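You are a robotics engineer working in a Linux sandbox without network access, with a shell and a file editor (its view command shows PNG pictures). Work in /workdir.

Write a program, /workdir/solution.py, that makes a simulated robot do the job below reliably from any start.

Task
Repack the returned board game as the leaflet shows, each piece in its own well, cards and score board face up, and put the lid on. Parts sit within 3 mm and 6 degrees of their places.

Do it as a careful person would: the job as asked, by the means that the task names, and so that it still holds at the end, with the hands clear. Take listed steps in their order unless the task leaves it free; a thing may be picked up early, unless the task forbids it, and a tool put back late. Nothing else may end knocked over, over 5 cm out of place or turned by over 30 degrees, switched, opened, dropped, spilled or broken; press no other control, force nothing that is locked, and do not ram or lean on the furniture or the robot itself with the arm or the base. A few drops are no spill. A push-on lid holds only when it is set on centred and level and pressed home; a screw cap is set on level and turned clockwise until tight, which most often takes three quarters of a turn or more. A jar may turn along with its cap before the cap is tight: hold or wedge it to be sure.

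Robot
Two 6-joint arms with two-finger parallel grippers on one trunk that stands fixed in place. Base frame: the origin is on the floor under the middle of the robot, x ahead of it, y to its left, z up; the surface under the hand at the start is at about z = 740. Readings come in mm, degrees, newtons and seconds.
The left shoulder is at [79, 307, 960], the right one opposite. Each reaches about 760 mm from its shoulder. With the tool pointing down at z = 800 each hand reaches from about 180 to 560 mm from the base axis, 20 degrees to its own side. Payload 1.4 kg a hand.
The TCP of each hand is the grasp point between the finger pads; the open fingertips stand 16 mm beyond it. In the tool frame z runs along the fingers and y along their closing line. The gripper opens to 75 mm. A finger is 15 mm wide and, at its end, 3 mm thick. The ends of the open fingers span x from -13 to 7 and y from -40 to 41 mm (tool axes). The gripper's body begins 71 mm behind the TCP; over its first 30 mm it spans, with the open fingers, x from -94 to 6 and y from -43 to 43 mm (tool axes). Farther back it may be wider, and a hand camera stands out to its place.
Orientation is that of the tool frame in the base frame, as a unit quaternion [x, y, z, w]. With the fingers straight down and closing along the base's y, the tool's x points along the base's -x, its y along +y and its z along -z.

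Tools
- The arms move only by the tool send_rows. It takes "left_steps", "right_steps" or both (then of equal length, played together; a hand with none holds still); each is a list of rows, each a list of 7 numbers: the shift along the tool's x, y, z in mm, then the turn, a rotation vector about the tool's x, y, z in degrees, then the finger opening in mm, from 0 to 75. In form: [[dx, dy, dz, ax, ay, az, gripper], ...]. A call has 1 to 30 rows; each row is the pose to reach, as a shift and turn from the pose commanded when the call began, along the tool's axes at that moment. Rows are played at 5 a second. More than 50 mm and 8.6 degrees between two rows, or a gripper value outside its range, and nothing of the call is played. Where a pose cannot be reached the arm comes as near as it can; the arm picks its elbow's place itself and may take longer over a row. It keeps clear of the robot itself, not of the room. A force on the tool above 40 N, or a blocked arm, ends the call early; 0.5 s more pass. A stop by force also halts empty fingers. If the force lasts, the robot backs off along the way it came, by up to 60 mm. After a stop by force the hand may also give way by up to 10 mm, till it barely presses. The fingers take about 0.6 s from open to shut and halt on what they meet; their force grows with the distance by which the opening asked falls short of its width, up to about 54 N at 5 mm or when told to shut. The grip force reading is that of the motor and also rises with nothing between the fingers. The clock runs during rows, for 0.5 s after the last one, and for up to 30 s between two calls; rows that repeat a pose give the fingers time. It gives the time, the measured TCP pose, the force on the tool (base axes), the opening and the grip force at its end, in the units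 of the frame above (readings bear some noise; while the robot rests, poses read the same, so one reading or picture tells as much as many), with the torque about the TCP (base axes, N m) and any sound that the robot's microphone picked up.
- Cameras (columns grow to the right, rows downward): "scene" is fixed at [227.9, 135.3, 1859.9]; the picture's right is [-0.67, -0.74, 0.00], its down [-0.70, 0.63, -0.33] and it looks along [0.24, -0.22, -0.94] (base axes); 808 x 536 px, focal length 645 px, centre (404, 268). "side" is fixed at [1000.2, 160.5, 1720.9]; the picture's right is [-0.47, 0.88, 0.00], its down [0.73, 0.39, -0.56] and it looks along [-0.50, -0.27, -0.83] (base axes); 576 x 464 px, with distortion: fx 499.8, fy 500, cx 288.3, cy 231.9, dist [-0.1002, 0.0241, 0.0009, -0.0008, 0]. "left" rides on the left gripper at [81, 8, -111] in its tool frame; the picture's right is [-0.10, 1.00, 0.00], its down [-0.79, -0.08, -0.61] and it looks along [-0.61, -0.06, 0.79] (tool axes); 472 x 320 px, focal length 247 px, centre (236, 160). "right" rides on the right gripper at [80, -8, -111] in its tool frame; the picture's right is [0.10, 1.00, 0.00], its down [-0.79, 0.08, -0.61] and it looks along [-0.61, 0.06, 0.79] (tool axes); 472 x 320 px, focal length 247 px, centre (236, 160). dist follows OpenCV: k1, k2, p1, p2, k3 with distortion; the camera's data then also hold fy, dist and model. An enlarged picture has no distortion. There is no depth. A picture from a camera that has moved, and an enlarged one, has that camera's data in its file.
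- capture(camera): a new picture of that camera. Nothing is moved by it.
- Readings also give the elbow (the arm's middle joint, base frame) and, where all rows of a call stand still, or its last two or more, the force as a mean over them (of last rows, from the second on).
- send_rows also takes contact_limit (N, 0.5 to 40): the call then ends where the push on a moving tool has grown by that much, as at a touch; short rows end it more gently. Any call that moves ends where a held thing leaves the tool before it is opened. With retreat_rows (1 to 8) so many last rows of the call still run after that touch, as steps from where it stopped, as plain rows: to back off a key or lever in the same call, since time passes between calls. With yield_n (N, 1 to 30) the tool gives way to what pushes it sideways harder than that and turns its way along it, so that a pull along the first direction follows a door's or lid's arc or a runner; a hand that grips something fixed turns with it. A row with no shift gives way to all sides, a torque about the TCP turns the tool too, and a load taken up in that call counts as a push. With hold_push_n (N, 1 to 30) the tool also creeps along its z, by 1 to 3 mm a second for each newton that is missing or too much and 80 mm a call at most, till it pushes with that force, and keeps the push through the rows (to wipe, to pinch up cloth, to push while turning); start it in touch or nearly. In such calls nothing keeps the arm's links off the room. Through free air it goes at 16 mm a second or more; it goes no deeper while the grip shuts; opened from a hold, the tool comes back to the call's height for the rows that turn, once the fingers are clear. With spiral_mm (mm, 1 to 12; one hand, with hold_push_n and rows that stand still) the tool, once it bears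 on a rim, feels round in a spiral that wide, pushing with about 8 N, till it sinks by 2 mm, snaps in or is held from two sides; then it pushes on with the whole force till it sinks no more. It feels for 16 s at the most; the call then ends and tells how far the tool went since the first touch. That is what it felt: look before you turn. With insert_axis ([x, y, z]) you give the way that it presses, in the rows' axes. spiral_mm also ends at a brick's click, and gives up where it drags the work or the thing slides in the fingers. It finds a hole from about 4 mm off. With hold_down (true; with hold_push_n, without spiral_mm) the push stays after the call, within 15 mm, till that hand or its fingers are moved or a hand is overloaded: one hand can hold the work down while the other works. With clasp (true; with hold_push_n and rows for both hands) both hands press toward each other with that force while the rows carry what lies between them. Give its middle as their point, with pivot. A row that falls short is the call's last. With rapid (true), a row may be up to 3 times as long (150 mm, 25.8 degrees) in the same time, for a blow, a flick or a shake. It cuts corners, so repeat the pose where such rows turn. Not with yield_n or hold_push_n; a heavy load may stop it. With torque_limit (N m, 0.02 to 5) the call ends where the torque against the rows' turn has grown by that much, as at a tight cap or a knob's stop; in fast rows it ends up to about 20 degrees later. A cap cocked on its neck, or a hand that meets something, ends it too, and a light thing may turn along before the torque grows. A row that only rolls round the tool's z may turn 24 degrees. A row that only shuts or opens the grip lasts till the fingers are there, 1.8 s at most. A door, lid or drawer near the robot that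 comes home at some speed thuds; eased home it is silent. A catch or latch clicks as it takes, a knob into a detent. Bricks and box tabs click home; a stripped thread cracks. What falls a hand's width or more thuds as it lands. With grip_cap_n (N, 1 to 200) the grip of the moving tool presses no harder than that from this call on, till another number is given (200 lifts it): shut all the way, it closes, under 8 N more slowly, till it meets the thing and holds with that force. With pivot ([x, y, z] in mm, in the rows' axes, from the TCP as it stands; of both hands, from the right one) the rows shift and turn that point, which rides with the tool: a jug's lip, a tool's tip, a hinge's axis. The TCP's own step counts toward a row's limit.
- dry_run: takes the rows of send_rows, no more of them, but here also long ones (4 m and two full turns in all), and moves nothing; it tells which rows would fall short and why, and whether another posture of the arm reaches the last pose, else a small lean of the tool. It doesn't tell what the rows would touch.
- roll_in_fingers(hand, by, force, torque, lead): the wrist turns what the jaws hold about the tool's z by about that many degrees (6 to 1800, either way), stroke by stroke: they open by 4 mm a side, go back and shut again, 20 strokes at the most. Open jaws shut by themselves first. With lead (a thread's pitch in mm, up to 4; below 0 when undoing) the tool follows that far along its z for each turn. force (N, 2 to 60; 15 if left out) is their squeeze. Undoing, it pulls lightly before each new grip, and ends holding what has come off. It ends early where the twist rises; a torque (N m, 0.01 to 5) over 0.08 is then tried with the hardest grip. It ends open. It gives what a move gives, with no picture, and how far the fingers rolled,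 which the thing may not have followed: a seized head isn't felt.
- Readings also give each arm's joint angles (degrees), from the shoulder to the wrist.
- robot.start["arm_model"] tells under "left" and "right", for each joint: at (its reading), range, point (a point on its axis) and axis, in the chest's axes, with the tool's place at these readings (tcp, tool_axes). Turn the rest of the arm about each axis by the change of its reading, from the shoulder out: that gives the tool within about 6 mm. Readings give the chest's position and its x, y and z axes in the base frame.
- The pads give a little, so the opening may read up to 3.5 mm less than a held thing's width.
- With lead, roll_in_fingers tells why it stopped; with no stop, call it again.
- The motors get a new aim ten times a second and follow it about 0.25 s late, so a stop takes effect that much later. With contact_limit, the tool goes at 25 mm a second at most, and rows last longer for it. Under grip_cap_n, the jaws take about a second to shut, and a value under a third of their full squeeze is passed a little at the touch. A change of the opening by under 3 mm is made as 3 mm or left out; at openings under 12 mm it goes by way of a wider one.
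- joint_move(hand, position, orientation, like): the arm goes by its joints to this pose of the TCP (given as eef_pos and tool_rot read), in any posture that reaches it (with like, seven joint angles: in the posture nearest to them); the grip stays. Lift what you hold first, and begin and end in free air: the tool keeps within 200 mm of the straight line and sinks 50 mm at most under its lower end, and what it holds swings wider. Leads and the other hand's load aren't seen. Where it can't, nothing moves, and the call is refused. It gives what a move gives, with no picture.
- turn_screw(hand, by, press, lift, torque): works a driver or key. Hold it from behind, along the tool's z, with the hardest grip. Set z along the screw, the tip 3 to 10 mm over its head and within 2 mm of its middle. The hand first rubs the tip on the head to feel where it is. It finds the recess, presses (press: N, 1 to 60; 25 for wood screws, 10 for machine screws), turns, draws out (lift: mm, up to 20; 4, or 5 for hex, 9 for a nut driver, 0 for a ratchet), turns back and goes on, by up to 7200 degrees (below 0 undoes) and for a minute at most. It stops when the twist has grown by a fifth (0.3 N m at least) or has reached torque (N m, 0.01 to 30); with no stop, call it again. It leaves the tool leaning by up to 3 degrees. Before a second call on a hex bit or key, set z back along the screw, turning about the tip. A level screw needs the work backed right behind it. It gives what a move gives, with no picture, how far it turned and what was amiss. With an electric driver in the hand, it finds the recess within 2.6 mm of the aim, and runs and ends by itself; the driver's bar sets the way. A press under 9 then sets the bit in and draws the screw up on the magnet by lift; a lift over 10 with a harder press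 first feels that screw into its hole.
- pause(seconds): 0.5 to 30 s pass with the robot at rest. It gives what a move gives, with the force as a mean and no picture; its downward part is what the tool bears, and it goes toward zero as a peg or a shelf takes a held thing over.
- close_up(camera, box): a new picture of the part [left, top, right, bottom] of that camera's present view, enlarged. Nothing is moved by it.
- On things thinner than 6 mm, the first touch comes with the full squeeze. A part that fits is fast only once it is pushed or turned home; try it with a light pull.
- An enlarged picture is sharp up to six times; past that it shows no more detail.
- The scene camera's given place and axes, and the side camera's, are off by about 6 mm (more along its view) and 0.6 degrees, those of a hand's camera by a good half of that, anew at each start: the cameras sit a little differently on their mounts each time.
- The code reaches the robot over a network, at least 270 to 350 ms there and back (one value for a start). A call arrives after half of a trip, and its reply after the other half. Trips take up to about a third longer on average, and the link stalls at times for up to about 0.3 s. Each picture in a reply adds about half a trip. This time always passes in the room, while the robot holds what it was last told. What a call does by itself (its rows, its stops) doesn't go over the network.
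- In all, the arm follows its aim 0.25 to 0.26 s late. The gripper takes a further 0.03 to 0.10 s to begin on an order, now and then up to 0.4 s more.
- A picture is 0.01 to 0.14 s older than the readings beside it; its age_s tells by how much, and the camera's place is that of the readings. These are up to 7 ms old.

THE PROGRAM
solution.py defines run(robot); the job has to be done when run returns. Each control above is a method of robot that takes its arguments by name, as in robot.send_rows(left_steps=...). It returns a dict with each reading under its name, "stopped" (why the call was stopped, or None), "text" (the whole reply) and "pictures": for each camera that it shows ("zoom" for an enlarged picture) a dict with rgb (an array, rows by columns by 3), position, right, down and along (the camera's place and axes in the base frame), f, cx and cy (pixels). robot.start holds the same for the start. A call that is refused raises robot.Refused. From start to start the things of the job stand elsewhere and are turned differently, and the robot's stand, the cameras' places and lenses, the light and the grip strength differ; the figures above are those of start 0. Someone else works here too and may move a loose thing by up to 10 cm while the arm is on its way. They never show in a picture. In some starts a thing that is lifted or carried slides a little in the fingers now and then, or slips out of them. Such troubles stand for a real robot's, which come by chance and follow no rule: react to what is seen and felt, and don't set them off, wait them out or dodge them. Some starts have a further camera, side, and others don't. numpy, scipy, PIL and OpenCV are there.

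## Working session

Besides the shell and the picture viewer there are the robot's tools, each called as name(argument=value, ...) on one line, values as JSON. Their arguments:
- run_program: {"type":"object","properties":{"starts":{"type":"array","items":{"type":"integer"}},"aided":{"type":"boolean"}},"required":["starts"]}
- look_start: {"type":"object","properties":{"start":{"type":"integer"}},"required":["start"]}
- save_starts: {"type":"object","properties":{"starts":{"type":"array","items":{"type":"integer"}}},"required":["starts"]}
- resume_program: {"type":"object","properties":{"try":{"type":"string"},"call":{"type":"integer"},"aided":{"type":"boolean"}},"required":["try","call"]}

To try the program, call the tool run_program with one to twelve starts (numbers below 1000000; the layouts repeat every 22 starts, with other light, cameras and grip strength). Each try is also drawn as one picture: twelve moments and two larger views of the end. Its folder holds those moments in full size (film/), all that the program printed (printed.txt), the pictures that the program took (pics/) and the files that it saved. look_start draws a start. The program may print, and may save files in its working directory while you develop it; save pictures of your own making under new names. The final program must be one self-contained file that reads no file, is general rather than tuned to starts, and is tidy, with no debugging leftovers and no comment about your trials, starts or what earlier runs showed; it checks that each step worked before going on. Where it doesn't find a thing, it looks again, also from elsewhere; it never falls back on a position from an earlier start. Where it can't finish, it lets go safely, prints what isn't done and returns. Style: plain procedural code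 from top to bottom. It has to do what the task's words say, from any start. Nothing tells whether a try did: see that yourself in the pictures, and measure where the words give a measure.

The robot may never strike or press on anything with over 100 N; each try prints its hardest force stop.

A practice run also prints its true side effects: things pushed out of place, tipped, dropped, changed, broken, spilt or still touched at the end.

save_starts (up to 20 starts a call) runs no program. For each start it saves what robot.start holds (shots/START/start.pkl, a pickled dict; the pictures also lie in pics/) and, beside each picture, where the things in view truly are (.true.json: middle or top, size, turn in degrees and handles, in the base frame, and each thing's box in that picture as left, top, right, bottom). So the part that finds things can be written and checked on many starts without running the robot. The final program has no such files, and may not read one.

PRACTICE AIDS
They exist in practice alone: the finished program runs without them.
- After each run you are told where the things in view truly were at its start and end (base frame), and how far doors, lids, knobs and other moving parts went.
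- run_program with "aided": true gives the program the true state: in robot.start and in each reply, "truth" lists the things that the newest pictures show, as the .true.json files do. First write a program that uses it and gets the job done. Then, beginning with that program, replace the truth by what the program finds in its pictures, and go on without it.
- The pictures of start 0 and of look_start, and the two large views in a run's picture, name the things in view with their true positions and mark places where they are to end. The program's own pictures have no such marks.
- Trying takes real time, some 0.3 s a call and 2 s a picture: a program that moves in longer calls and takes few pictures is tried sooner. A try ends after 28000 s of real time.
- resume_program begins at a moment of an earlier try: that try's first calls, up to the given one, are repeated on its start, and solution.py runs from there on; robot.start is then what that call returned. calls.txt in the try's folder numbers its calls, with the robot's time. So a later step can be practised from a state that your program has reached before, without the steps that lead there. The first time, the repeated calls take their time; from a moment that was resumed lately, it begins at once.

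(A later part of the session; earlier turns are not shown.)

```bash
cd /workdir && cat src/p7_plan.py src/p8_pieces.py
```

```text
# ---------------------------------------------------------------- planning grips

REACH_IN = np.array([0.0, 12, 30, 52, 75])
OPEN_TO_GRIP, OPEN_TO_RELEASE = 14.0, 6.0
SPOTS = np.array([(x, y) for x in range(250, 540, 40) for y in range(-400, 401, 40)], float)
# By how many degrees a piece may lean when it is let go on the mat.
LEANS, LEANS_AT_NEED = (0, -8, 8, -15, 15), (0, -8, 8, -15, 15, -25, 25, -40, 40)


def approach(tools, distances, upright=False):
    """For each tool pose, poses on the way to it: from straight above, or else half along the fingers."""
    back = np.array([0, 0, 1.0]) - (0 if upright else 1) * tools[..., :3, 2]
    ways = np.repeat(tools[..., None, :, :], len(distances), -3)
    ways[..., :3, 3] += (back / norm(back, axis=-1, keepdims=True))[..., None, :] * np.array(distances)[:, None]
    return ways


def best_way(w, hand, ways, opening, near, far, extra=0.0, slack=0.0):
    """The least cost among ways of the tool, and that way's index.

    The hand may pass close by the near solids, and should keep well clear of the far ones.
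    A plan that is under way is given some mm of slack.
    """
    costs = strain(w, hand, ways, slack).max(1) + 2 * (1 + ways[:, 0, 2, 2]) + extra
    balls, best = hand_points(min(opening, 75)), (np.inf, 0)
    for k in np.argsort(costs):
        if costs[k] >= best[0]:
            break
        gap = clearance(ways[k], balls, far).min()
        if gap > 3 - slack and clearance(ways[k], balls, near).min() > 1 - slack:
            best = min(best, (costs[k] + 2 * ramp(gap, 18, 3) ** 2, k))
    return best


def opening_for(w, thing, pose, grip):
    return min(grip[1] + (OPEN_TO_RELEASE + 1 if is_in_box(w, pose) else OPEN_TO_GRIP), 75)


def way_to_thing(w, hand, thing, pose, grip, like=None, slack=0.0):
    """The cost of a grip on a thing at rest at a pose, and the best way round to take it."""
    poses = pose @ thing.turns
    tools = poses @ grip[0]
    near, far = [TABLE_SOLID, (pose, thing.size / 2 - 1)], obstacles(w, [thing])[1:]
    if is_in_box(w, pose):
        near, far = near + far, []
    extra = 0 if like is None else np.nan_to_num(norm(true_joints(w, hand, tools) - like, axis=1))
    cost, k = best_way(w, hand, approach(tools, REACH_IN), opening_for(w, thing, pose, grip), near, far, extra, slack)
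    return cost, poses[k]


def way_to_rest(w, hand, piece, place, grip, leans=LEANS, slack=0.0):
    """The cost of putting a piece down at a place with a grip, its pose there, and the tool's."""
    best = (np.inf, place, None)
    for lean in leans:
        if abs(lean) / 4 < best[0]:
            leaning = grip[0] @ shift(*PAD) @ turn(Y, lean * DEG) @ shift(*-PAD)
            cost, pose = way_to_thing(w, hand, piece, place, (leaning, grip[1]), slack=slack)
            lift = TABLE - extent(piece, pose @ leaning @ inv(grip[0]))[0][2]
            best = cheapest(best, (cost + abs(lean) / 4, pose, raised(pose @ leaning, lift)))
    return best


def way_to_seat(w, hand, piece, grip, box, slack=0.0):
    """The cost of putting a piece into a box with a grip, and the pose in the box at which to let it go."""
    seats, opening = piece.seat @ piece.turns, grip[1] + OPEN_TO_RELEASE
    balls = hand_points(opening)
    drops = np.maximum(0, INSERT_TOP + 2 - (carry(seats @ grip[0], balls[:, :3])[..., 2] - balls[:, 3]).min(1))
    seats[:, 2, 3] += drops
    tools = box @ seats @ grip[0]
    upright = -tools[:, 2, 2]
    fits = (upright > np.cos((26 + 4 * slack) * DEG)) & (extent(piece, piece.seat)[0][2] + drops < piece.rim - 2.5 + slack)
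    # The camera should see the piece over the box's wall.
    corners, eyes = carry(seats, block(*piece.size)) + (0, 0, 10), (seats @ grip[0] @ w.value[hand])[:, None, :3, 3]
    crossings = corners + (eyes - corners) * np.maximum(BOX_TOP - corners[..., 2:], 0) / (eyes - corners)[..., 2:]
    hidden = (np.abs(crossings[..., :2]) > (BOX_X - WALL, BOX_Y - WALL)).any(-1).mean(-1)
    extra = np.where(fits, 12 * (1 - upright) + 3 * hidden, np.inf)
    packed = [other for other in w.pieces if other.packed]
    near = [(box @ shift(*middle), half) for middle, half in w.box.solids]
    near += [(box @ other.seat, other.size / 2) for other in packed]
    far = obstacles(w, packed + [piece, w.box]) if norm((box - pose_of(w, w.box))[:3]) < 5 else []
    cost, k = best_way(w, hand, approach(tools, REACH_IN[:4], True), opening, near, far, extra, slack)
    return cost, seats[k]


def possible(options):
    """The options that can be done, cheapest first; each begins with its cost."""
    return sorted((option for option in options if np.isfinite(option[0])), key=lambda option: option[0])


def cheapest(*options):
    return min(options, key=lambda option: option[0])


def grips_on(w, piece):
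    """The grips on a piece; in the box also those by the very fingertips, with what they cost."""
    backs = (0, 3, 5.5) if is_in_box(w, pose_of(w, piece)) else (0,)
    return [(back / 3, (pose @ shift(z=-back), width)) for back in backs for pose, width in piece.grips]


def ways_in(w, piece, box):
    return possible((cost + way_to_seat(w, hand, piece, grip, box)[0], hand, grip)
                    for hand in HANDS for cost, grip in grips_on(w, piece))


def direct_plan(w, piece, pose, entries):
    """The cost, the hand and the grip with which a piece best goes from a pose into its well."""
    best = (np.inf, None, None)
    for cost, hand, grip in entries:
        if cost < best[0]:
            best = cheapest(best, (cost + way_to_thing(w, hand, piece, pose, grip)[0], hand, grip))
    return best


def free_spots(w, thing, keep_clear=()):
    """Places on the mat with room for a thing, each with a cost that grows as the room shrinks."""
    points = np.c_[SPOTS, np.full(len(SPOTS), TABLE + 8)]
    solids = obstacles(w, [thing])[1:] + list(keep_clear)
    room = np.min([gaps(points, solid) for solid in solids], 0) - thing.size.max() / 2
    cost = np.where(room > 18, 2 * ramp(room, 70, 18) ** 2, np.inf) + norm(SPOTS - pose_of(w, thing)[:2, 3], axis=1) / 600
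    return possible(zip(cost, SPOTS))


def resting_plans(w, piece, hand, grip, rest, keep_clear=(), leans=LEANS):
    """Where a hand could put a piece down with a grip: the cost and the pose, for the best few places."""
    tilts = np.degrees(np.arccos(np.clip(-(rest @ piece.turns @ grip[0])[:, 2, 2], -1, 1)))
    if tilts.min() > 60 + max(leans):
        return []
    spots = [(cost + abs(norm(spot - shoulder(hand)[:2]) - 360) / 120, spot) for cost, spot in free_spots(w, piece, keep_clear)]
    return possible((cost + way[0], way[1]) for cost, spot in possible(spots)[:6]
                    for pose in lying_ways(piece, rest, spot, 0.5 * piece.size.max(), 45 * DEG)
                    for way in [way_to_rest(w, hand, piece, pose, grip, leans)])


def staging_plan(w, piece, entries, keep_clear=()):
    """The cost, the hand, the grip and the pose for setting a piece down where it is easily put into its well."""
    pose = pose_of(w, piece)
    picks = possible((cost + way_to_thing(w, hand, piece, pose, grip)[0], hand, grip)
                     for hand in HANDS for cost, grip in grips_on(w, piece))
    best = (np.inf, None, None, None)
    for wrong_way, rest in possible((12 * round(tipping(piece, rest, piece.seat) / (90 * DEG)), rest) for rest in piece.rests):
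        for first, hand, grip in picks:
            if first + wrong_way >= best[0]:
                break
            for second, place in resting_plans(w, piece, hand, grip, rest, keep_clear)[:10]:
                if first + second + wrong_way < best[0]:
                    third = wrong_way or min(direct_plan(w, piece, place, entries)[0], 8)
                    best = cheapest(best, (first + second + third, hand, grip, place))
    return best


# ---------------------------------------------------------------- keeping things in sight

def find_again(w, view, thing, reach):
    """Matches and fits a thing that lies within reach of where it was; tells whether it is there."""
    pose, cov = pose_of(w, thing), w.cov.copy()
    on_mat = is_on_mat(thing, pose)
    matches = match(w, view, thing, [pose], reach, facing=True, ground="any")[:1]
    if on_mat:
        matches.append(best_match(w, view, thing, rest_of(thing, pose), pose, reach))

    def fit_from(start, need=np.inf):
        moved = as_step(inv(pose) @ start)
        w.cov = cov.copy()
        loosen(w, thing, (flat_spread if on_mat else spread)(max(2, norm(moved[:3]) - 8), max(3, norm(moved[3:]) / DEG - 8)))
        return fit(w, view, thing, start, 6 if thing.size.max() > 100 else 3.5, need)

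    starts = [nearest_turn(thing, start, pose) for score, start in matches if score > 0.2] + [pose]
    dbg("  again", thing.name, [round(m[0], 2) for m in matches], [round(float(fit_from(s)), 2) for s in starts])  #DBG
    return fit_from(max(starts, key=fit_from), 0.55) >= 0.55


def follow(w, view, thing, need=0.55):
    """Fits a thing that should lie where it was, but may have been pushed."""
    if fit(w, view, thing, need=need, surprise=5) >= need:
        return True
    loosen(w, thing, flat_spread(4, 2) if is_on_mat(thing, pose_of(w, thing)) else spread(3, 4))
    return fit(w, view, thing, reach=5, need=need) >= need or find_again(w, view, thing, 30)


def see(w, camera, thing, margin=8.0):
    if not follow(w, view_of(w, camera, thing, margin), thing):
        thing.found = False
        raise Trouble("the %s is not where it was" % thing.name)
    if thing is w.box:
        follow_box(w)


def follow_held(w, view, piece, need, looseness=1):
    """Fits a piece that should sit in the fingers as it did, and gives the share that fits."""
    if w.arms[piece.holder].width < piece.width / 2:
        raise Trouble("the %s has slipped out of the fingers" % piece.name)
    loosen(w, piece, spread((0.2, 0.1, 0.4), (0.2, 0.8, 0.2)) * looseness)
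    return fit(w, view, piece, need=need, surprise=4)


def see_held(w, piece):
    """Looks, well above all else, how a piece sits in the fingers, and raises Slid if that has changed much."""
    hand, held, at = piece.holder, w.value[piece.name], w.index[piece.name]
    view = view_of(w, hand, piece, 14)
    share, support = follow_held(w, view, piece, np.inf), piece.support
    cov, values, pads = w.cov.copy(), dict(w.value), tool_pose(w, hand) @ shift(*PAD)
    slides = [pads @ shift(0, 0, mm) @ turn(Y, degrees * DEG) @ shift(*-PAD) @ held
              for degrees in (0, -12, 12, -26, 26) for mm in (0, 4, -4, 8, 12)]
    best_start(w, view, piece, slides[:1 if share >= 0.72 else None], spread((3, 0.3, 3), (0.7, 10, 0.7)), 2.5)
    better = fit(w, view, piece)
    moved = as_step(inv(held) @ w.value[piece.name])
    beyond_doubt = moved @ inv(cov[at, at] + w.cov[at, at]) @ moved > 3.5 ** 2
    slid = as_step(shift(*-PAD) @ w.value[piece.name] @ inv(held) @ shift(*PAD))
    dbg("  slide?", round(share, 2), round(better, 2), support, piece.support, slid / spread(1, 1), np.sqrt(moved @ inv(cov[at, at] + w.cov[at, at]) @ moved).round(1))  #DBG
    if better < 0.55 or piece.support < support * (0.97 if beyond_doubt and share >= 0.72 else 1.18):
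        w.cov, w.value = cov, values
        if fit(w, view, piece, need=0.35, surprise=4) < 0.35:
            raise Trouble("the %s is not seen in the fingers" % piece.name)
    elif np.abs(slid / spread(2, 4)).max() > 1:
        dbg("SLID", slid / spread(1, 1))  #DBG
        raise Slid("the %s has slid in the fingers" % piece.name)


def read_pips(w, view, die):
    """Notes which face a die shows, if that is plain; its pips tell well how it sits in the fingers."""
    pose = inv(camera_belief(w, view.camera)[0]) @ pose_of(w, die)
    spots = np.vstack([PIP_SPOTS, PIP_SPOTS[[0, 2, 6, 8]] * (0.5, 0.5, 1)])
    rgb = sample(view, project(view, carry(pose, spots))[None])[0] + 1
    paleness = rgb.min(1) / rgb.max(1)
    paleness = paleness[:9] - np.median(paleness[9:])
    shown = paleness > 0.55 * paleness.max()
    if shows_top(view, pose) and paleness.max() > 0.2 and shown.sum() <= 6 and (shown == shown[::-1]).all():
        die.lines = pips(PIP_SPOTS[shown])


def locate(w, hand, thing):
    """Makes sure that nothing has been moved, and finds a thing exactly from the hand above it."""
    w.overview = take_view(w, "scene")
    gone = [other for other in w.things if other.found and not other.packed and not still_there(w, other)]
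    view = view_of(w, hand, thing, 24)
    if thing.die:
        thing.lines = []
    if gone or not find_again(w, view, thing, 22):
        for other in gone or [thing]:
            other.found = False
        raise Trouble("the %s is not where it was" % (gone or [thing])[0].name)
    if thing.die:
        read_pips(w, view, thing)


# ---------------------------------------------------------------- dragging things over the mat

# In which parts of its way a thing is shifted along x, shifted along y, and turned.
TIMINGS = [((0, 1), (0, 1), (0, 1)), ((0, 0.6), (0.4, 1), (0, 1)), ((0, 0.5), (0, 0.5), (0.5, 1)),
           ((0.5, 1), (0.5, 1), (0, 0.5)), ((0, 0.7), (0, 0.7), (0.3, 1)), ((0, 1), (0, 1), (0.5, 0.95)),
           ((0, 0.35), (0.3, 1), (0.3, 0.7))]


def ground_way(start, place, spin, timing):
    shares = ramp(np.linspace(0, 1, 50)[:, None], *np.transpose(timing))
    way = turn(Z, spin * shares[:, 2]) @ shift(*-start[:3, 3]) @ start
    way[:, :3, 3] = start[:3, 3] + np.r_[place - start[:2, 3], 0] * shares
    return way


def is_hit(thing, way, solids, margin):
    """Whether a thing that is dragged along a way comes nearer to solids than the margin, and than it is."""
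    gap = clearance(way, footprint(thing), solids)
    return gap.min() < min(margin, gap[0] - 1)


def dragging_plan(w, thing, way, grips, opening, slack=0.0):
    """The hand and the grip that take a thing farthest along a way, and how many of its poses they reach."""
    options = []
    for hand in HANDS:
        costs = strain(w, hand, way @ np.array(grips)[:, None], slack)
        for grip, cost in zip(grips, costs):
            reached = int(np.argmin(np.r_[np.isfinite(cost), False]))
            if reached:
                options += [(cost[:end].max() + 2 * (1 + grip[2, 2]) + 8 * (1 - end / len(way)), hand, grip, end)
                            for end in {reached, reached * 4 // 5, reached // 2} if end > len(way) / 8]
    held = [thing] + [piece for piece in w.pieces if piece.packed and thing is w.box]
    others, balls = obstacles(w, held), hand_points(opening)
    for _, hand, grip, end in possible(options)[:150]:
        tools = way[:end] @ grip
        ways = approach(tools[[0, -1]], REACH_IN)
        if (np.isfinite(strain(w, hand, ways, slack)).all() and clearance(ways[0], balls, solids_of(w, held)).min() > -0.5
                and clearance(np.concatenate([tools, *ways]), balls, others).min() > 6):
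            return hand, grip, end
    return None


def top_grips(thing, reaches=(0,)):
    """Tool poses in a thing's frame with both fingertips on its top, some way short of its middle."""
    return [turn(Z, yaw) @ shift(-reach, 0, thing.size[2] / 2) @ turn(Y, -tilt * DEG) @ DOWN @ shift(-FINGER_FRONT, 0, -16)
            for yaw in around(24) for reach in reaches for tilt in (10, 22, 34, 44, 51, 55, 58, 61) if tilt > 0.6 * reach]


def pull(w, thing, ways, reaches, opening, push):
    """Slides a thing along the first of some ways that a hand can follow, with the fingertips pushing on its top.

    Tells whether there was such a way.
    """
    for slack, way in product((0, SLACK), ways):
        plan = dragging_plan(w, thing, way, top_grips(thing, reaches), opening, slack)
        if plan:
            break
    else:
        return False
    hand, grip, end = plan
    dbg("PULL", thing.name, hand, end, way[0][:2, 3], way[-1][:2, 3], np.degrees(np.arccos(-grip[2, 2])).round())  #DBG
    take_over(w, hand)
    w.arms[hand].opening = opening
    travel(w, hand, approach(way[0] @ grip, REACH_IN)[-1])
    locate(w, hand, thing)
    for height, mm in ((14, 3), (3, 2)):
        close_in(w, hand, np.eye(4), raised(nearest_turn(thing, pose_of(w, thing), way[0]) @ grip, height), mm, 2, pace=8)
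        if height > 3:
            see(w, hand, thing)
    tools = [tool_pose(w, hand)]
    for pose in [nearest_turn(thing, pose_of(w, thing), way[0]), *way[end - 1:6:-7][::-1]]:
        tools += between(tools[-1], raised(pose @ grip, -push), 4 if len(tools) == 1 else 8, 3)
    thing.found = False
    lead(w, {hand: tools[1:]}, 3)
    moved = tool_pose(w, hand) @ inv(grip)
    suppose(w, thing, on_table(*moved[:2, 3], yaw_of(moved)) @ thing.rests[0], flat_spread(15, 8))
    slide(w, hand, approach(tool_pose(w, hand), [75])[0], 10)
    park(w, hand)
    thing.found = find_again(w, view_of(w, "scene", thing, 50), thing, 45)
    if not thing.found:
        raise Trouble("the %s has not come along" % thing.name)
    return True


def pull_nearer(w, piece):
    """Slides a flat piece that lies far out towards the robot, and tells whether it could."""
    start = pose_of(w, piece)
    away = min((start[:2, 3] - shoulder(hand)[:2] for hand in HANDS), key=norm)
    if norm(away) < 540 or piece.size[2] > piece.size[0] or start[2, 2] < 0.9 or not is_on_mat(piece, start):
        return False
    ways = [ground_way(start, start[:2, 3] - turn(Z, aside * DEG)[:2, :2] @ away * length / norm(away), 0, TIMINGS[0])
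            for length in (90, 50) for aside in (0, -25, 25, -50, 50)]
    ways = [way for way in ways if not is_hit(piece, way, obstacles(w, [piece])[1:], 20)]
    return pull(w, piece, ways, (0, piece.size[1] / 2 - 7), piece.size[1] / 3, 10)


# ---------------------------------------------------------------- handling the pieces

GRIP_FORCE = 25
CARRY_HEIGHT = BOX_TOP + 14


def pick_up(w, hand, piece, grip):
    take_over(w, hand)
    w.arms[hand].opening = opening_for(w, piece, pose_of(w, piece), grip)
    tool = way_to_thing(w, hand, piece, pose_of(w, piece), grip)[1] @ grip[0]
    travel(w, hand, approach(tool, REACH_IN)[-1])
    locate(w, hand, piece)
    cost, pose = way_to_thing(w, hand, piece, pose_of(w, piece), grip, true_joints(w, hand, tool), SLACK)
    if not np.isfinite(cost):
        raise Trouble("the %s cannot be gripped as planned" % piece.name)
    seize = inv(pose_of(w, piece)) @ pose @ grip[0]
    above = extent(piece, pose)[1][2] + 4 - carry(pose @ grip[0], [(0, 0, 16)])[0, 2]
    for distance, mm in ((min(above / 0.88, 40), 2.0), (0, 1.5), (0, 1.2)):
        goal = approach(pose_of(w, piece) @ seize, [distance])[0]
        close_in(w, hand, shift(*PAD), goal @ shift(*PAD), mm, 1.5, pace=8 if distance else 4)
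        if mm > 1.2:
            see(w, hand, piece)
    # The shutting fingers push the piece to their middle and turn it square with their pads.
    off = as_step(shift(*-PAD) @ inv(tool_pose(w, hand)) @ pose_of(w, piece) @ seize @ shift(*PAD))
    dbg("  grip error", off / spread(1, 1))  #DBG
    held = shift(*PAD) @ as_pose(off * (1, 0, 1, 0, 1, 0)) @ shift(*-PAD) @ inv(seize)
    set_fingers(w, hand, 0, 3, grip_cap_n=GRIP_FORCE)
    dbg("  width", w.arms[hand].width, grip[1])  #DBG
    if abs(w.arms[hand].width - grip[1] + 1) > 4.5:
        piece.found = False
        raise Trouble("the fingers missed the %s" % piece.name)
    suppose(w, piece, tool_pose(w, hand) @ held, spread((1, 0.35, 1), (1, 2, 0.7)), hand)
    piece.width = grip[1]
    slide(w, hand, approach(tool_pose(w, hand), [22], is_in_box(w, pose))[0], 6, 0)
    rise(w, hand, CARRY_HEIGHT)


def grip_on(w, piece):
    return inv(w.value[piece.name]), piece.width


def despite_slides(w, step, piece, *details):
    """Does a step with a piece that is held, and begins it anew when the piece slides in the fingers."""
    for _ in range(5):
        try:
            see_held(w, piece)
            return step(w, piece, *details)
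        except Slid:
            rise(w, piece.holder, CARRY_HEIGHT)
            if piece.name == "tub" and is_in_box(w, raised(pose_of(w, piece), -CARRY_HEIGHT)):
                # Its pale body, which tells how it leans, stands out only against the mat.
                swing(w, piece.holder, WAITING)
                loosen(w, piece, spread((2, 0, 2), (0, 8, 0)))
    raise Trouble("the %s keeps sliding in the fingers" % piece.name)


def release(w, piece, rest, doubt):
    """Opens the fingers a little, and draws the hand back from a piece that should come to rest at a pose."""
    hand = piece.holder
    set_fingers(w, hand, piece.width + OPEN_TO_RELEASE, 2)
    suppose(w, piece, rest, doubt)
    tool = tool_pose(w, hand)
    lead(w, {hand: between(tool, approach(tool, [38])[0], 6, 2)})


def put_down(w, piece, place, watch=True):
    """Sets a piece that is held down on the mat."""
    hand = piece.holder
    cost, place, tool = way_to_rest(w, hand, piece, place, grip_on(w, piece), LEANS_AT_NEED, SLACK)
    if not np.isfinite(cost):
        raise Trouble("the %s cannot be put down as planned" % piece.name)
    travel(w, hand, approach(tool, [CARRY_HEIGHT])[0])
    if watch:
        see_held(w, piece)
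    close_in(w, hand, shift(*PAD), approach(tool, [8])[0] @ shift(*PAD), 1.5, 1.5, pace=8)
    drop = extent(piece, pose_of(w, piece))[0][2] - TABLE + 2.5
    for _ in range(3):
        start = tool_pose(w, hand)
        lead(w, {hand: between(start, raised(start, -drop), 2, 2)})
        dbg("  touch", drop, (start - tool_pose(w, hand))[2, 3], w.arms[hand].force)  #DBG
        if (start - tool_pose(w, hand))[2, 3] < drop - 1.5:
            break
        drop = 3.5
    release(w, piece, shift(*(pose_of(w, piece) - place)[:2, 3]) @ place, flat_spread(2, 3))
    see(w, hand, piece, 24)


def lay_down(w, piece):
    """Puts a piece that is held back on the mat, however it may sit in the fingers."""
    plans = possible(plan for rest in piece.rests
                     for plan in resting_plans(w, piece, piece.holder, grip_on(w, piece), rest, leans=LEANS_AT_NEED))
    if not plans:
        raise Trouble("there is no place to put the %s down" % piece.name)
    put_down(w, piece, plans[0][1], False)


def insert(w, piece):
    """Lowers a piece that is held into its well, watching both, and lets it go there."""
    hand = piece.holder
    cost, free = way_to_seat(w, hand, piece, grip_on(w, piece), pose_of(w, w.box), SLACK)
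    if not np.isfinite(cost):
        raise Trouble("the %s is not held so that it can go into its well" % piece.name)
    low, high = extent(piece, free)
    depth = piece.rim - low[2]
    turns = np.array([2, 2, np.degrees(1 / (high - low)[:2].max())]).clip(0.4, 2)

    def steer(height, aside=(0, 0), mm=0.0, tries=1, pace=1.5):
        goal = pose_of(w, w.box) @ shift(*aside, depth + height) @ free
        close_in(w, hand, w.value[piece.name], goal, mm, turns, tries, pace)

    def look(touched=False):
        """Where the piece is against the mouth of its well."""
        view = view_of(w, hand, piece, 22)
        if follow_held(w, view, piece, 0.35) < 0.35 and not (touched and follow_held(w, view, piece, 0.5, 4) >= 0.5):
            dbg("SLID? lost")  #DBG
            raise Slid("the %s has slid in the fingers" % piece.name)
        if fit(w, view, w.box, need=0.6, surprise=5) < 0.6:
            see(w, hand, w.box)
        dbg("  look", as_step(inv(free) @ inv(pose_of(w, w.box)) @ pose_of(w, piece))[3:] / DEG, (inv(pose_of(w, w.box)) @ pose_of(w, piece) - free)[:3, 3] - (0, 0, depth), w.arms[hand].force)  #DBG
        return (inv(pose_of(w, w.box)) @ pose_of(w, piece) - free)[:3, 3] - (0, 0, depth)

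    travel(w, hand, raised(pose_of(w, w.box) @ free, CARRY_HEIGHT - low[2]) @ inv(w.value[piece.name]))
    see_held(w, piece)
    see(w, hand, w.box)
    steer(9, mm=2.0, tries=2, pace=8)
    see(w, hand, w.box)
    toward = (inv(pose_of(w, w.box)) @ tool_pose(w, hand))[:2, 0]
    for aside in np.array([0, 0, 1.0, -1.0, 0, 2.0, -2.0])[:, None] * toward:
        for _ in range(3):
            steer(2.5, aside, (0.7, 0.7, 1.2), 3, 3)
            if np.abs(look()[:2] - aside).max() < 0.9:
                break
        for height in (-1, -5):
            steer(max(height, -depth - 1), aside)
        if look(True)[2] < max(-2.8, 1.2 - depth):
            break
    else:
        raise Trouble("the %s does not go into its well" % piece.name)
    for _ in range(2):
        steer(-depth - 1, aside, (3, 3, 2.2), 1, 2)
    release(w, piece, pose_of(w, piece), spread(2, 4))
    see(w, hand, w.box)
    if not is_seated(w, hand, piece):
        raise Trouble("the %s has not settled in its well" % piece.name)


def set_aside(w, piece, entries, keep_clear=(), limit=np.inf):
    """Moves a piece to a better place on the mat, if one is found at a cost under the limit."""
    cost, hand, grip, place = staging_plan(w, piece, entries, keep_clear)
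    dbg("STAGE", piece.name, round(cost, 1), hand, None if place is None else place[:3, 3])  #DBG
    if cost < limit:
        pick_up(w, hand, piece, grip)
        despite_slides(w, put_down, piece, place)
    return cost < limit


def make_room(w, piece, keep_clear=()):
    """Moves the nearest neighbour away from a piece that cannot be gripped."""
    place = pose_of(w, piece)[:3, 3]
    others = possible((gaps(place, solids_of(w, [other])[0]), other) for other in w.pieces
                      if other is not piece and not other.packed)
    for distance, other in others:
        if distance < 190 and set_aside(w, other, [], list(keep_clear) + [(shift(*place), np.full(3, 190.0))]):
            return
    raise Trouble("no hand can grip the %s" % piece.name)


def pack(w, piece):
    """Takes a piece one step towards its well."""
    entries = ways_in(w, piece, pose_of(w, w.box))
    cost, hand, grip = direct_plan(w, piece, pose_of(w, piece), entries)
    dbg("PACK", piece.name, round(cost, 1), hand, grip and np.degrees(np.arccos(-(piece.seat @ grip[0])[2, 2])).round())  #DBG
    if cost > 3 and set_aside(w, piece, entries, limit=cost - 1):
        return
    if not np.isfinite(cost):
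        return pull_nearer(w, piece) or make_room(w, piece)
    pick_up(w, hand, piece, grip)
    despite_slides(w, insert, piece)


def inspect(w, pieces):
    """Looks once more whether pieces lie in their wells, before they are covered."""
    sides = []
    for _ in range(3):
        hand = look_from_new_side(w, np.mean([pose_of(w, piece)[:3, 3] for piece in pieces], 0) + (0, 0, 18), sides)
        see(w, hand or "scene", w.box)
        pieces = [piece for piece in pieces if not is_seated(w, hand or "scene", piece)]
        if not pieces:
            return
    raise Trouble("the %s is no longer in its well" % pieces[0].name)
```

```bash
cd /workdir && cat src/p3_belief.py src/p4_sight.py
```

```text
# ---------------------------------------------------------------- what is known
# One Kalman filter holds the errors of the arms and the cameras and the poses of the things.

OFFSET_SPREAD = np.array([1, 1, 1, 3, 3, 3]) * DEG
SAG = np.array([0, 0.07, 0.07, 0.7, 0.7, 0.3]) * DEG
LASH = np.array([0.15, 0.06, 0.03, 0.05, 0.09, 0.05]) * DEG
PLAY_SPREAD = np.array([0.11, 0.08, 0.08, 0.13, 0.13, 0.13]) * DEG


def spread(mm, degrees):
    return np.r_[np.broadcast_to(mm, 3), np.broadcast_to(degrees, 3) * DEG]


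def flat_spread(mm, degrees):
    """The doubt about a thing that lies on the table."""
    return spread((mm, mm, 0.2), (0.1, 0.1, degrees))


def add_unknown(w, name, value, doubt):
    w.value[name], w.index[name] = value, slice(len(w.cov), len(w.cov) + 6)
    w.cov = block_diag(w.cov, np.diag(doubt ** 2))


def picture_pose(picture):
    pose = shift(*picture["position"])
    axes = np.stack([picture["right"], picture["down"], picture["along"]], 1)
    pose[:3, :3] = Rotation.from_matrix(axes).as_matrix()
    return pose


def read_pose(reply, hand):
    pose = shift(*reply[hand + "_eef_pos"])
    pose[:3, :3] = Rotation.from_quat(reply[hand + "_tool_rot"]).as_matrix()
    return pose


def new_world(robot):
    w = Record(robot=robot, value={}, index={}, cov=np.zeros((0, 0)), arms={}, tints={}, box=new_box(),
               lid=new_lid(), pieces=new_pieces(), leaflet=None, overview=None, work_yaw=None,
               calibrated=False, clasped=False)
    w.things = [w.box, w.lid] + w.pieces
    w.box.edges, w.box.kinds = box_edges(w.pieces)
    w.box.marks = [(block(2 * (BOX_X - WALL), 2 * (BOX_Y - WALL), 0) + (0, 0, INSERT_TOP), "grey")]
    pictures = robot.start["pictures"]
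    for hand in HANDS:
        pose = read_pose(robot.start, hand)
        mount = inv(pose) @ picture_pose(pictures[hand])
        w.arms[hand] = Record(command=pose, joints=joints_for(hand, pose), mount=mount, opening=75.0,
                              width=robot.start[hand + "_gripper_width"], lead=np.zeros(6), extra=np.zeros(6),
                              parked=False)
        add_unknown(w, hand + " offset", np.zeros(6), OFFSET_SPREAD)
        add_unknown(w, hand + " sag", SAG.copy(), 0.6 * SAG + 1e-6)
        add_unknown(w, hand + " lash", LASH.copy(), np.full(6, 0.06 * DEG))
        add_unknown(w, hand + " base", shift(*shoulder(hand)), spread(4, 0.5))
        add_unknown(w, hand + " play", np.zeros(6), PLAY_SPREAD)
        add_unknown(w, hand + " bend", np.zeros(6), np.zeros(6))
        add_unknown(w, hand, mount, spread(4, 0.4))
    add_unknown(w, "scene", picture_pose(pictures["scene"]), spread((5, 5, 8), 0.6))
    for thing in w.things:
        add_unknown(w, thing.name, np.eye(4), np.ones(6))
    w.first_cov = w.cov.copy()
    return w


def note_joints(w, hand, joints):
    """Takes in a new reading; the more a joint has turned, the less is known of its play."""
    arm, at = w.arms[hand], w.index[hand + " play"]
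    keep = 0.97 * np.exp(-np.abs(joints - arm.joints) / (0.8 * DEG))
    arm.lead = np.clip(arm.lead + (joints - arm.joints) / (0.2 * DEG), -1, 1)
    arm.joints = joints
    w.value[hand + " play"] *= keep
    w.cov[at] *= keep[:, None]
    w.cov[:, at] *= keep
    w.cov[at, at] += np.diag((1 - keep ** 2) * PLAY_SPREAD ** 2)


def joint_error(w, hand, joints):
    return w.value[hand + " offset"] + w.value[hand + " sag"] * weight_torques(hand, joints)


def tool_belief(w, hand):
    """The tool's true pose, and how it changes with the unknowns."""
    read, lead = w.arms[hand].joints, w.arms[hand].lead
    loose = w.value[hand + " play"] + w.value[hand + " bend"] - w.value[hand + " lash"] * lead
    poses = link_poses(hand, read + joint_error(w, hand, read) + loose)
    by_joint = np.stack([adjoint(inv(poses[-1]) @ pose)[:, 3 + axis] for pose, axis in zip(poses, JOINT_AXES)], 1)
    by_joint *= joint_signs(hand)
    slope = np.zeros((6, len(w.cov)))
    for name in (" offset", " play", " bend"):
        slope[:, w.index[hand + name]] = by_joint
    slope[:, w.index[hand + " sag"]] = by_joint * weight_torques(hand, read)
    slope[:, w.index[hand + " lash"]] = -by_joint * lead
    from_base = shift(*-shoulder(hand)) @ poses[-1]
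    slope[:, w.index[hand + " base"]] = adjoint(inv(from_base))
    return w.value[hand + " base"] @ from_base, slope


def belief(w, name, holder):
    """The pose of a camera or thing, which may ride on a hand, and how it changes with the unknowns."""
    base, slope = tool_belief(w, holder) if holder else (np.eye(4), np.zeros((6, len(w.cov))))
    if name is None:
        return base, slope
    slope = adjoint(inv(w.value[name])) @ slope
    slope[:, w.index[name]] += np.eye(6)
    return base @ w.value[name], slope


def tool_pose(w, hand):
    return tool_belief(w, hand)[0]


def camera_belief(w, camera):
    return belief(w, camera, camera if camera in HANDS else None)


def pose_of(w, thing):
    return belief(w, thing.name, thing.holder)[0] if thing.holder else w.value[thing.name]


def loosen(w, thing, doubt):
    """Adds doubt about a thing's pose, along the axes of its holder or else of the base."""
    axes, at = w.value[thing.name][:3, :3], w.index[thing.name]
    inward = block_diag(axes.T, axes.T)
    inward[5] *= 0.01 if thing.round else 1
    w.cov[at, at] += inward @ np.diag(doubt ** 2) @ inward.T


def forget(w, name, doubt=np.zeros(6)):
    at = w.index[name]
    w.cov[at] = w.cov[:, at] = 0
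    w.cov[at, at] = np.diag(doubt ** 2)


def suppose(w, thing, pose, doubt, holder=None):
    """Forgets what was known of a thing and takes it to be at a pose."""
    forget(w, thing.name)
    w.value[thing.name] = inv(tool_pose(w, holder)) @ pose if holder else pose.copy()
    thing.found, thing.holder = True, holder
    loosen(w, thing, doubt)


def learn(w, slope, prior, step, information):
    """Takes in a fitted step of a relative pose, with the information that the picture gave on it."""
    weight = inv(prior)
    gain = w.cov @ slope.T
    change = gain @ weight @ step
    w.cov -= gain @ (weight - weight @ inv(information + weight) @ weight) @ gain.T
    w.cov = (w.cov + w.cov.T) / 2
    for name, at in w.index.items():
        value = w.value[name]
        w.value[name] = value + change[at] if value.ndim == 1 else value @ as_pose(change[at])


# ---------------------------------------------------------------- pictures

# Hue and its tolerance in degrees, and the saturations between which a colour comes to count.
COLOURS = {"red": (-10, 22, 0.2, 0.4), "orange": (-58, 16, 0.15, 0.35), "yellow": (-85, 13, 0.3, 0.55),
           "tan": (-68, 24, 0.1, 0.22), "green": (-147, 22, 0.4, 0.56), "teal": (160, 26, 0.15, 0.3),
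           "blue": (136, 24, 0.2, 0.4), "purple": (61, 32, 0.07, 0.2)}
MAT_TINT, MAT_FROM_WHITE = np.array([-0.15, -0.29]), np.array([-0.21, -0.16])
# How red, green and blue change outwards across each kind of edge of the box.
BOX_CUES = np.array([[0.5, 0.5, 0], [-0.8, 0, 0.3], [-0.8, 0, 0.3], [0.7, 0.3, -0.6], [0.7, 0.3, -0.8]])


def chroma(rgb):
    logs = np.log(rgb + 8)
    return logs[..., ::2] - logs[..., 1:2]


def likeness(view, rgb, colour):
    """How much each pixel looks like a colour, from 0 to 1."""
    from_mat = chroma(rgb) - view.tint
    tone = from_mat + MAT_FROM_WHITE
    saturation, level = norm(tone, axis=-1), rgb[..., 1] / view.level
    if colour == "mat":
        return ramp(norm(from_mat, axis=-1), 0.2, 0.11)
    if colour == "mint":
        pale = ramp(norm(tone - 1.4 * MAT_FROM_WHITE, axis=-1), 0.26, 0.18) * ramp(level, 1.1, 1.22)
        return np.maximum(pale, likeness(view, rgb, "green"))
    if colour == "white":
        return ramp(saturation, 0.24, 0.16) * ramp(level, 1.05, 1.3)
    if colour == "grey":
        return ramp(saturation, 0.22, 0.14) * ramp(level, 0.2, 0.35)
    if colour == "dark":
        return ramp(saturation, 0.4, 0.25) * ramp(level, 0.75, 0.55) * ramp(norm(from_mat, axis=-1), 0.08, 0.16)
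    hue, tolerance, faint, clear = COLOURS[colour]
    off = np.abs(wrapped(np.arctan2(tone[..., 1], tone[..., 0]) - hue * DEG)) / DEG
    return ramp(saturation, faint, clear) * ramp(off, 1.4 * tolerance, 0.8 * tolerance)


def new_view(w, camera, picture):
    rgb = cv2.GaussianBlur(np.asarray(picture["rgb"], np.float32), (0, 0), 0.7)
    view = Record(camera=camera, rgb=rgb, f=picture["f"], centre=np.array([picture["cx"], picture["cy"]]),
                  size=np.array(rgb.shape[1::-1]), joints=None)
    if camera in HANDS:
        joints = joints_for(camera, picture_pose(picture) @ inv(w.arms[camera].mount))
        view.joints = joints if np.isfinite(joints).all() else w.arms[camera].joints
        note_joints(w, camera, view.joints)
    sample = rgb[::4, ::4]
    tones = chroma(sample)
    mat = (norm(tones - MAT_TINT, axis=-1) < 0.17) & (sample[..., 1] > 50)
    if mat.mean() > 0.15:
        w.tints[camera] = np.median(tones[mat], 0), np.median(sample[mat, 1])
    view.tint, view.level = w.tints.get(camera, (MAT_TINT, 125.0))
    return view


def take_view(w, camera):
    return new_view(w, camera, w.robot.capture(camera=camera)["pictures"][camera])


def project(view, points):
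    """Pixels of points given in the camera's frame."""
    return view.centre + view.f * points[..., :2] / np.maximum(points[..., 2:], 5)


def take_close_view(w, camera, points, margin):
    """An enlarged picture of the points and a margin in mm around them."""
    first = w.robot.start["pictures"][camera]
    size = np.array(first["rgb"].shape[1::-1])
    local = carry(inv(camera_belief(w, camera)[0]), points)
    pixels = project(Record(f=first["f"], centre=np.array([first["cx"], first["cy"]])), local)
    low, high = np.clip(pixels.min(0), 0, size), np.clip(pixels.max(0), 0, size)
    share = max(1 / 6, ((high - low + 2 * margin * first["f"] / max(local[:, 2].mean(), 50)) / size).max())
    if share > 0.85:
        return take_view(w, camera)
    corner = np.clip((low + high - share * size) / 2, 0, size * (1 - share))
    reply = w.robot.close_up(camera=camera, box=np.r_[corner, corner + share * size].tolist())
    return new_view(w, camera, reply["pictures"]["zoom"])


def view_of(w, camera, thing, margin=8.0):
    return take_close_view(w, camera, carry(pose_of(w, thing), np.vstack([p for p, _ in thing.parts])), margin)


def sample(view, pixels):
    flat = (pixels.reshape(len(pixels), -1, 2) - 0.5).astype(np.float32)
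    rgb = cv2.remap(view.rgb, flat, None, cv2.INTER_LINEAR, borderMode=cv2.BORDER_REPLICATE)
    return rgb.reshape(pixels.shape[:-1] + (3,))


def hull(pixels):
    """The indices of the corners of a convex outline, and the outward normals of its sides."""
    order = cv2.convexHull(pixels.astype(np.float32), returnPoints=False).ravel()
    sides = np.roll(pixels[order], -1, 0) - pixels[order]
    return order, sides[:, ::-1] * (1, -1) / (norm(sides, axis=1)[:, None] + 1e-9)


def outside(pixels, outline):
    """How far pixels lie outside the convex outline of other pixels; below 0 inside it."""
    order, normals = hull(outline)
    return (pixels @ normals.T - (outline[order] * normals).sum(1)).max(-1)


def hand_outlines(w, view):
    """The outlines of the hands that may hide something in a picture."""
    to_camera = inv(camera_belief(w, view.camera)[0])
    outlines = []
    for hand, arm in w.arms.items():
        if hand == view.camera or not (arm.parked or view.camera in HANDS):
            pieces = hand_pieces(arm.width)
            if hand != view.camera:
                pieces += [block(130, 110, 170) + (-44, 0, -190), block(100, 40, 40) + (50, 0, -118)]
            outlines += [project(view, carry(to_camera @ tool_pose(w, hand), piece)) for piece in pieces]
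    return outlines


def in_sight(view, pixels, outlines, margin):
    free = ((pixels > margin) & (pixels < view.size - margin)).all(-1)
    for outline in outlines:
        free &= outside(pixels, outline) > margin
    return free


def solids_of(w, things):
    """The blocks that make up things, as pairs of a pose and half sizes."""
    return [(pose @ shift(*middle), half) for thing in things if thing.found
            for pose in [pose_of(w, thing)] for middle, half in thing.solids]


def blocked(points, eye, solids):
    """Which points are hidden from an eye by solids."""
    hidden = np.zeros(len(points), bool)
    for pose, half in solids:
        local = carry(inv(pose), np.vstack([points, eye]))
        ray = local[-1] - local[:-1] + 1e-9
        a, b = (0.2 - half - local[:-1]) / ray, (half - 0.2 - local[:-1]) / ray
        enter, leave = np.minimum(a, b).max(1), np.maximum(a, b).min(1)
        hidden |= (leave > np.maximum(enter, 0)) & (enter < 1)
    return hidden


# ---------------------------------------------------------------- matching coloured shapes

def match(w, view, thing, poses, reach, facing=False, from_above=False, ground="mat"):
    """Slides a thing's coloured shape over a picture, level or facing the camera, by up to reach.

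    The poses share one place. Gives the best few pairs of a score from 0 to 1 and a pose.
    """
    camera = camera_belief(w, view.camera)[0]
    plane = shift(*poses[0][:3, 3])
    if facing:
        plane[:3, :3] = camera[:3, :3]
    else:
        plane[2, 3] = extent(thing, poses[0])[1][2] - thing.size.min() / 5
    eye = np.array([0, 0, 1e5]) if from_above else (inv(plane) @ camera)[:3, 3]
    cell = np.sqrt(thing.size[:2].prod()) / (9 if from_above else 24)
    cell = min(cell, 6.0 if from_above else 2.5)
    marks = [(points, colour) for points, colour in thing.marks if np.ptp(points[:, 0]) > 3 * cell]
    # Much else is grey, so a grey part tells only against the mat, and with the coloured part beside it.
    pale = any(colour == "grey" for _, colour in thing.parts)
    colours = [colour for colour in dict.fromkeys(colour for _, colour in thing.parts + marks)
               if colour and not (pale and colour == "grey" and ground != "mat")]
    shapes = []
    for pose in poses:
        parts = sorted(thing.parts, key=lambda part: -norm(carry(pose, part[0]).mean(0) - camera[:3, 3]))
        local = [(carry(inv(plane) @ pose, points), colour) for points, colour in parts + marks]
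        shapes.append([((eye + (p - eye) * eye[2] / (eye[2] - p[:, 2:]))[:, :2] / cell, colour) for p, colour in local])
    gap, ring = (1.5, 3.5) if from_above else (1, 5)
    half = int(min(max(np.abs(p).max() for shape in shapes for p, _ in shape), 120) + ring + 1)
    moves = (np.broadcast_to(reach, 2) / cell).astype(int) + 1
    grid = np.meshgrid(*[np.arange(-half - m, half + m + 1) * cell for m in moves], [0.0])
    points = carry(inv(camera) @ plane, np.stack(grid, -1)[:, :, 0])
    pixels = project(view, points)
    seen = in_sight(view, pixels, hand_outlines(w, view), 1) & (points[..., 2] > 20)
    if from_above:
        rgb = sample(view, pixels)
        view = Record(tint=view.tint, level=cv2.medianBlur(rgb[..., 1].astype(np.uint8), 41) + 1.0)
    else:
        blur = 0.4 * cell * view.f / norm(eye)
        rgb = sample(Record(rgb=cv2.GaussianBlur(view.rgb, (0, 0), blur)), pixels)
    glare = 0.5 * likeness(view, rgb, "white")
    layers = [likeness(view, rgb, colour) for colour in colours]
    backdrop = (1 - np.max(layers, 0)) * (likeness(view, rgb, "mat") if ground == "mat" else 1)
    layers = [np.maximum(layer, glare) for layer in layers]

    def total(layer, mask):
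        return cv2.matchTemplate((layer * seen).astype(np.float32), mask.astype(np.float32), cv2.TM_CCORR)

    scores = []
    for shape in shapes:
        labels = np.zeros((2 * half + 1, 2 * half + 1), np.uint8)
        for outline, colour in shape:
            corners = cv2.convexHull(np.round((outline + half) * 16).astype(np.int32))
            if colour:
                cv2.fillConvexPoly(labels, corners, 1 + colours.index(colour) if colour in colours else 255, shift=4)
            else:
                labels[(cv2.fillConvexPoly(labels * 0, corners, 1, shift=4) > 0) & (labels == 0)] = 255
        body = (labels > 0) & (labels < 255)
        distance = cv2.distanceTransform((labels == 0).astype(np.uint8), cv2.DIST_L2, 3)
        rim = (distance > gap) & (distance <= ring)
        inner = sum(total(layer, labels == 1 + k) for k, layer in enumerate(layers))
        if pale:
            inner *= ramp((total(layers[0], labels == 1) + 2) / (total(1, labels == 1) + 2), 0, 0.4)
        scores.append(inner / np.maximum(total(1, body), 0.4 * body.sum() + 1)
                      * total(backdrop, rim) / np.maximum(total(1, rim), 0.3 * rim.sum()))
    best, which = np.max(scores, 0), np.argmax(scores, 0)
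    matches = []
    for _ in range(4):
        row, column = np.unravel_index(best.argmax(), best.shape)
        move = plane[:3, :2] @ (np.array([column, row]) - moves) * cell
        matches.append((float(best[row, column]), shift(*move) @ poses[which[row, column]]))
        cv2.circle(best, (int(column), int(row)), int(thing.size[:2].min() / cell), 0, -1)
    return matches


# ---------------------------------------------------------------- fitting edges

def shows_top(view, pose):
    """Whether a picture shows the print on a thing's top clearly."""
    distance = norm(pose[:3, 3])
    return view.f > 2 * distance and -pose[:3, 2] @ pose[:3, 3] > 0.45 * distance


def outline_points(view, thing, pose):
    """Points on a thing's outline in its own frame, their outward normals in the picture, and their parts."""
    outlines = [project(view, carry(pose, points)) for points, _ in thing.parts + thing.lines]
    sharp = shows_top(view, pose)
    spacing = max(2.0, 0.06 * np.sqrt(thing.size[:2].prod()) * view.f / max(norm(pose[:3, 3]), 120) / 2)
    found = []
    for k, ((points, colour), outline) in enumerate(zip(thing.parts + thing.lines * int(sharp), outlines)):
        if colour is None:
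            continue
        order, normals = hull(outline)
        ahead = np.roll(order, -1)
        ends = np.r_[0, np.cumsum(norm(outline[ahead] - outline[order], axis=1))]
        places = np.interp(np.linspace(0, ends[-1], int(np.clip(ends[-1] / spacing, 8, 500)), endpoint=False) + 0.5,
                           ends, np.arange(len(ends)))
        side = np.minimum(places.astype(int), len(order) - 1)
        samples = points[order[side]] + (places - side)[:, None] * (points[ahead[side]] - points[order[side]])
        pixels, keep = project(view, carry(pose, samples)), np.ones(len(samples), bool)
        if thing.die and thing.holder and len(thing.lines) > 3 and sharp:
            keep &= samples[:, 2] > 6
        for j, (other, other_colour) in enumerate(thing.parts):
            nearer = norm(carry(pose, other).mean(0)) < norm(carry(pose, points).mean(0))
            if j != k < len(thing.parts) and (nearer or other_colour == colour):
                keep &= outside(pixels, outlines[j]) > -0.3
        found.append((samples[keep], normals[side[keep]], np.full(keep.sum(), k)))
    return [np.concatenate(column) for column in zip(*found)]


def box_points(view, box, pose):
    """The same for the edges of the box that stand out from where it is seen, with their kinds."""
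    eye, points, out, kinds = inv(pose)[:3, 3], box.edges[:, :3], box.edges[:, 3:], box.kinds
    facing = ((eye - points) * out).sum(1) > 0
    keep = np.where((kinds == 1) | (kinds == 3), ~facing, facing | (kinds == 0))
    behind = points + (points - eye) * ((BOX_TOP - INSERT_TOP) / max(eye[2] - BOX_TOP, 1))
    keep &= (kinds != 2) | (np.abs(behind[:, :2]) < (BOX_X - 4, BOX_Y - 4)).all(1)
    keep &= ~blocked(points, eye, [(shift(*middle), half) for middle, half in box.solids])
    points, out = points[keep], out[keep]
    pixels = project(view, carry(pose, points))
    along = project(view, carry(pose, points + 0.5 * np.cross((0, 0, 1), out))) - pixels
    normals = along[:, ::-1] * (1, -1) / (norm(along, axis=1)[:, None] + 1e-9)
    normals *= np.sign(((project(view, carry(pose, points + 0.5 * out)) - pixels) * normals).sum(1))[:, None]
    return points, normals, kinds[keep]


def edge_offsets(view, thing, pixels, normals, kinds, reach):
    """How far along its normal each point's edge lies, and how clear that edge is, from 0 to 1."""
    places = np.arange(-reach - 3, reach + 3.01, 0.5)
    line = pixels[:, None] + places[:, None] * normals[:, None]
    across = (normals[:, ::-1] * (1, -1))[:, None]
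    profile = sum(sample(view, line + k * across) for k in (-1, 0, 1)) / 3
    inner, outer = profile[:, 4:-8] + 12, profile[:, 8:-4] + 12
    change, places = 2 * (outer - inner) / (outer + inner), places[6:-6]
    if thing.name == "box":
        strength = (change * BOX_CUES[kinds][:, None]).sum(-1)
    else:
        own, printed = np.zeros(profile.shape[:2]), kinds >= len(thing.parts)
        for k in np.unique(kinds[~printed]):
            own[kinds == k] = likeness(view, profile[kinds == k], thing.parts[k][1])
        for colour in {colour for _, colour in thing.marks} | ({"white"} if thing.name else set()):
            own = np.maximum(own, 0.6 * likeness(view, profile, colour))
        gate = np.clip(own[:, :-12] - own[:, 12:], 0, 1)
        strength = norm(change - 0.6 * change.mean(-1, keepdims=True), axis=-1) * (0.2 + 0.8 * gate)
        within, beyond = inner.min(-1), outer.min(-1)
        strength[printed] = (2 * (within - beyond) / (within + beyond) * ramp(within / inner.max(-1), 0.35, 0.6))[printed]
    rows = np.arange(len(pixels))
    rank = np.minimum(strength, 0.3 + 0.2 * strength) * np.exp(-0.5 * (places / reach) ** 2)
    at = np.clip(rank.argmax(1), 1, len(places) - 2)
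    clear = ramp(strength[rows, at], 0.04, 0.18)
    slope = ((outer - inner) * (change / (outer + inner))[rows, at][:, None]).sum(-1)
    for _ in range(4):
        at = np.clip(at - 1 + np.argmax([slope[rows, at + k] for k in (-1, 0, 1)], 0), 1, len(places) - 2)
    before, peak, after = (slope[rows, at + k] for k in (-1, 0, 1))
    return places[at] + 0.5 * np.clip(0.5 * (before - after) / np.minimum(before - 2 * peak + after, -1e-9), -1, 1), clear


def fit(w, view, thing, start=None, reach=2.5, need=0.45, surprise=np.inf):
    """Fits a thing's edges to a picture, looking up to reach mm aside, and gives the share that fits.

    The filter learns from it if that share is as large as needed. A fit that lies more spreads from what
    was expected than the surprise allows counts as none. The thing's support is the number of points that fit.
    """
    camera, by_camera = camera_belief(w, view.camera)
    world, by_thing = belief(w, thing.name, thing.holder)
    expected = inv(camera) @ world
    slope = by_thing - adjoint(inv(expected)) @ by_camera
    prior = slope @ w.cov @ slope.T + np.diag(spread(0.08, 0.05) ** 2)
    pose = expected if start is None else inv(camera) @ start
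    scale = view.f / max(norm(pose[:3, 3]), 120)
    outlines = hand_outlines(w, view) if thing.name else []
    solids = solids_of(w, [other for other in w.things if other is not thing and thing.name])
    tolerance, stride = max(1.0, 0.3 * scale), max(1.0, scale / 4)
    for pixels_aside in np.geomspace(max(reach * scale, 4), max(0.6 * scale, 2.5), 5):
        points, normals, kinds = (box_points if thing.name == "box" else outline_points)(view, thing, pose)
        local = carry(pose, points)
        pixels = project(view, local)
        keep = in_sight(view, pixels, outlines, max(3, scale)) & (local[:, 2] > 20)
        keep &= ~blocked(carry(camera, local), camera[:3, 3], solids)
        if keep.sum() < 12:
            thing.support = 0
            return 0.0
        points, normals, pixels, kinds = points[keep], normals[keep], pixels[keep], kinds[keep]
        offsets, clear = edge_offsets(view, thing, pixels, normals * stride, kinds, pixels_aside / stride)
        targets, bias = (pixels * normals).sum(1) + offsets * stride, 0
        for _ in range(3):
            local = carry(pose, points)
            errors = targets - (project(view, local) * normals).sum(1)
            pull = np.c_[normals, -(normals * local[:, :2]).sum(1) / local[:, 2]] * view.f / local[:, 2:] @ pose[:3, :3]
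            rows = np.c_[pull, np.cross(points, pull)]
            weights = clear / (1 + (4 * (errors - bias) / pixels_aside) ** 2) * min(1, 40 / len(points)) / (0.4 * tolerance) ** 2
            # Glare and blur shift all edges of one kind alike, so such a shift says little about the pose.
            members = (kinds[:, None] == np.arange(kinds.max() + 1)) * weights[:, None]
            means = (members / (members.sum(0) + (0.4 * tolerance) ** -2)).T
            bias, telling = (means @ errors)[kinds], (rows - (means @ rows)[kinds]).T * weights
            information, away = telling @ rows, as_step(inv(expected) @ pose)
            pose = pose @ as_pose(np.linalg.solve(information + inv(prior), telling @ errors - inv(prior) @ away))
    errors -= bias
    step = as_step(inv(expected) @ pose)
    thing.support = np.sum((np.abs(errors) < tolerance) & (clear > 0.3)) * (step @ inv(prior) @ step < surprise ** 2)
    share = thing.support / len(points)
    dbg_fit(w, view, thing, locals())  #DBG
    if share >= need:
        learn(w, slope, prior, step, information)
    return share
```

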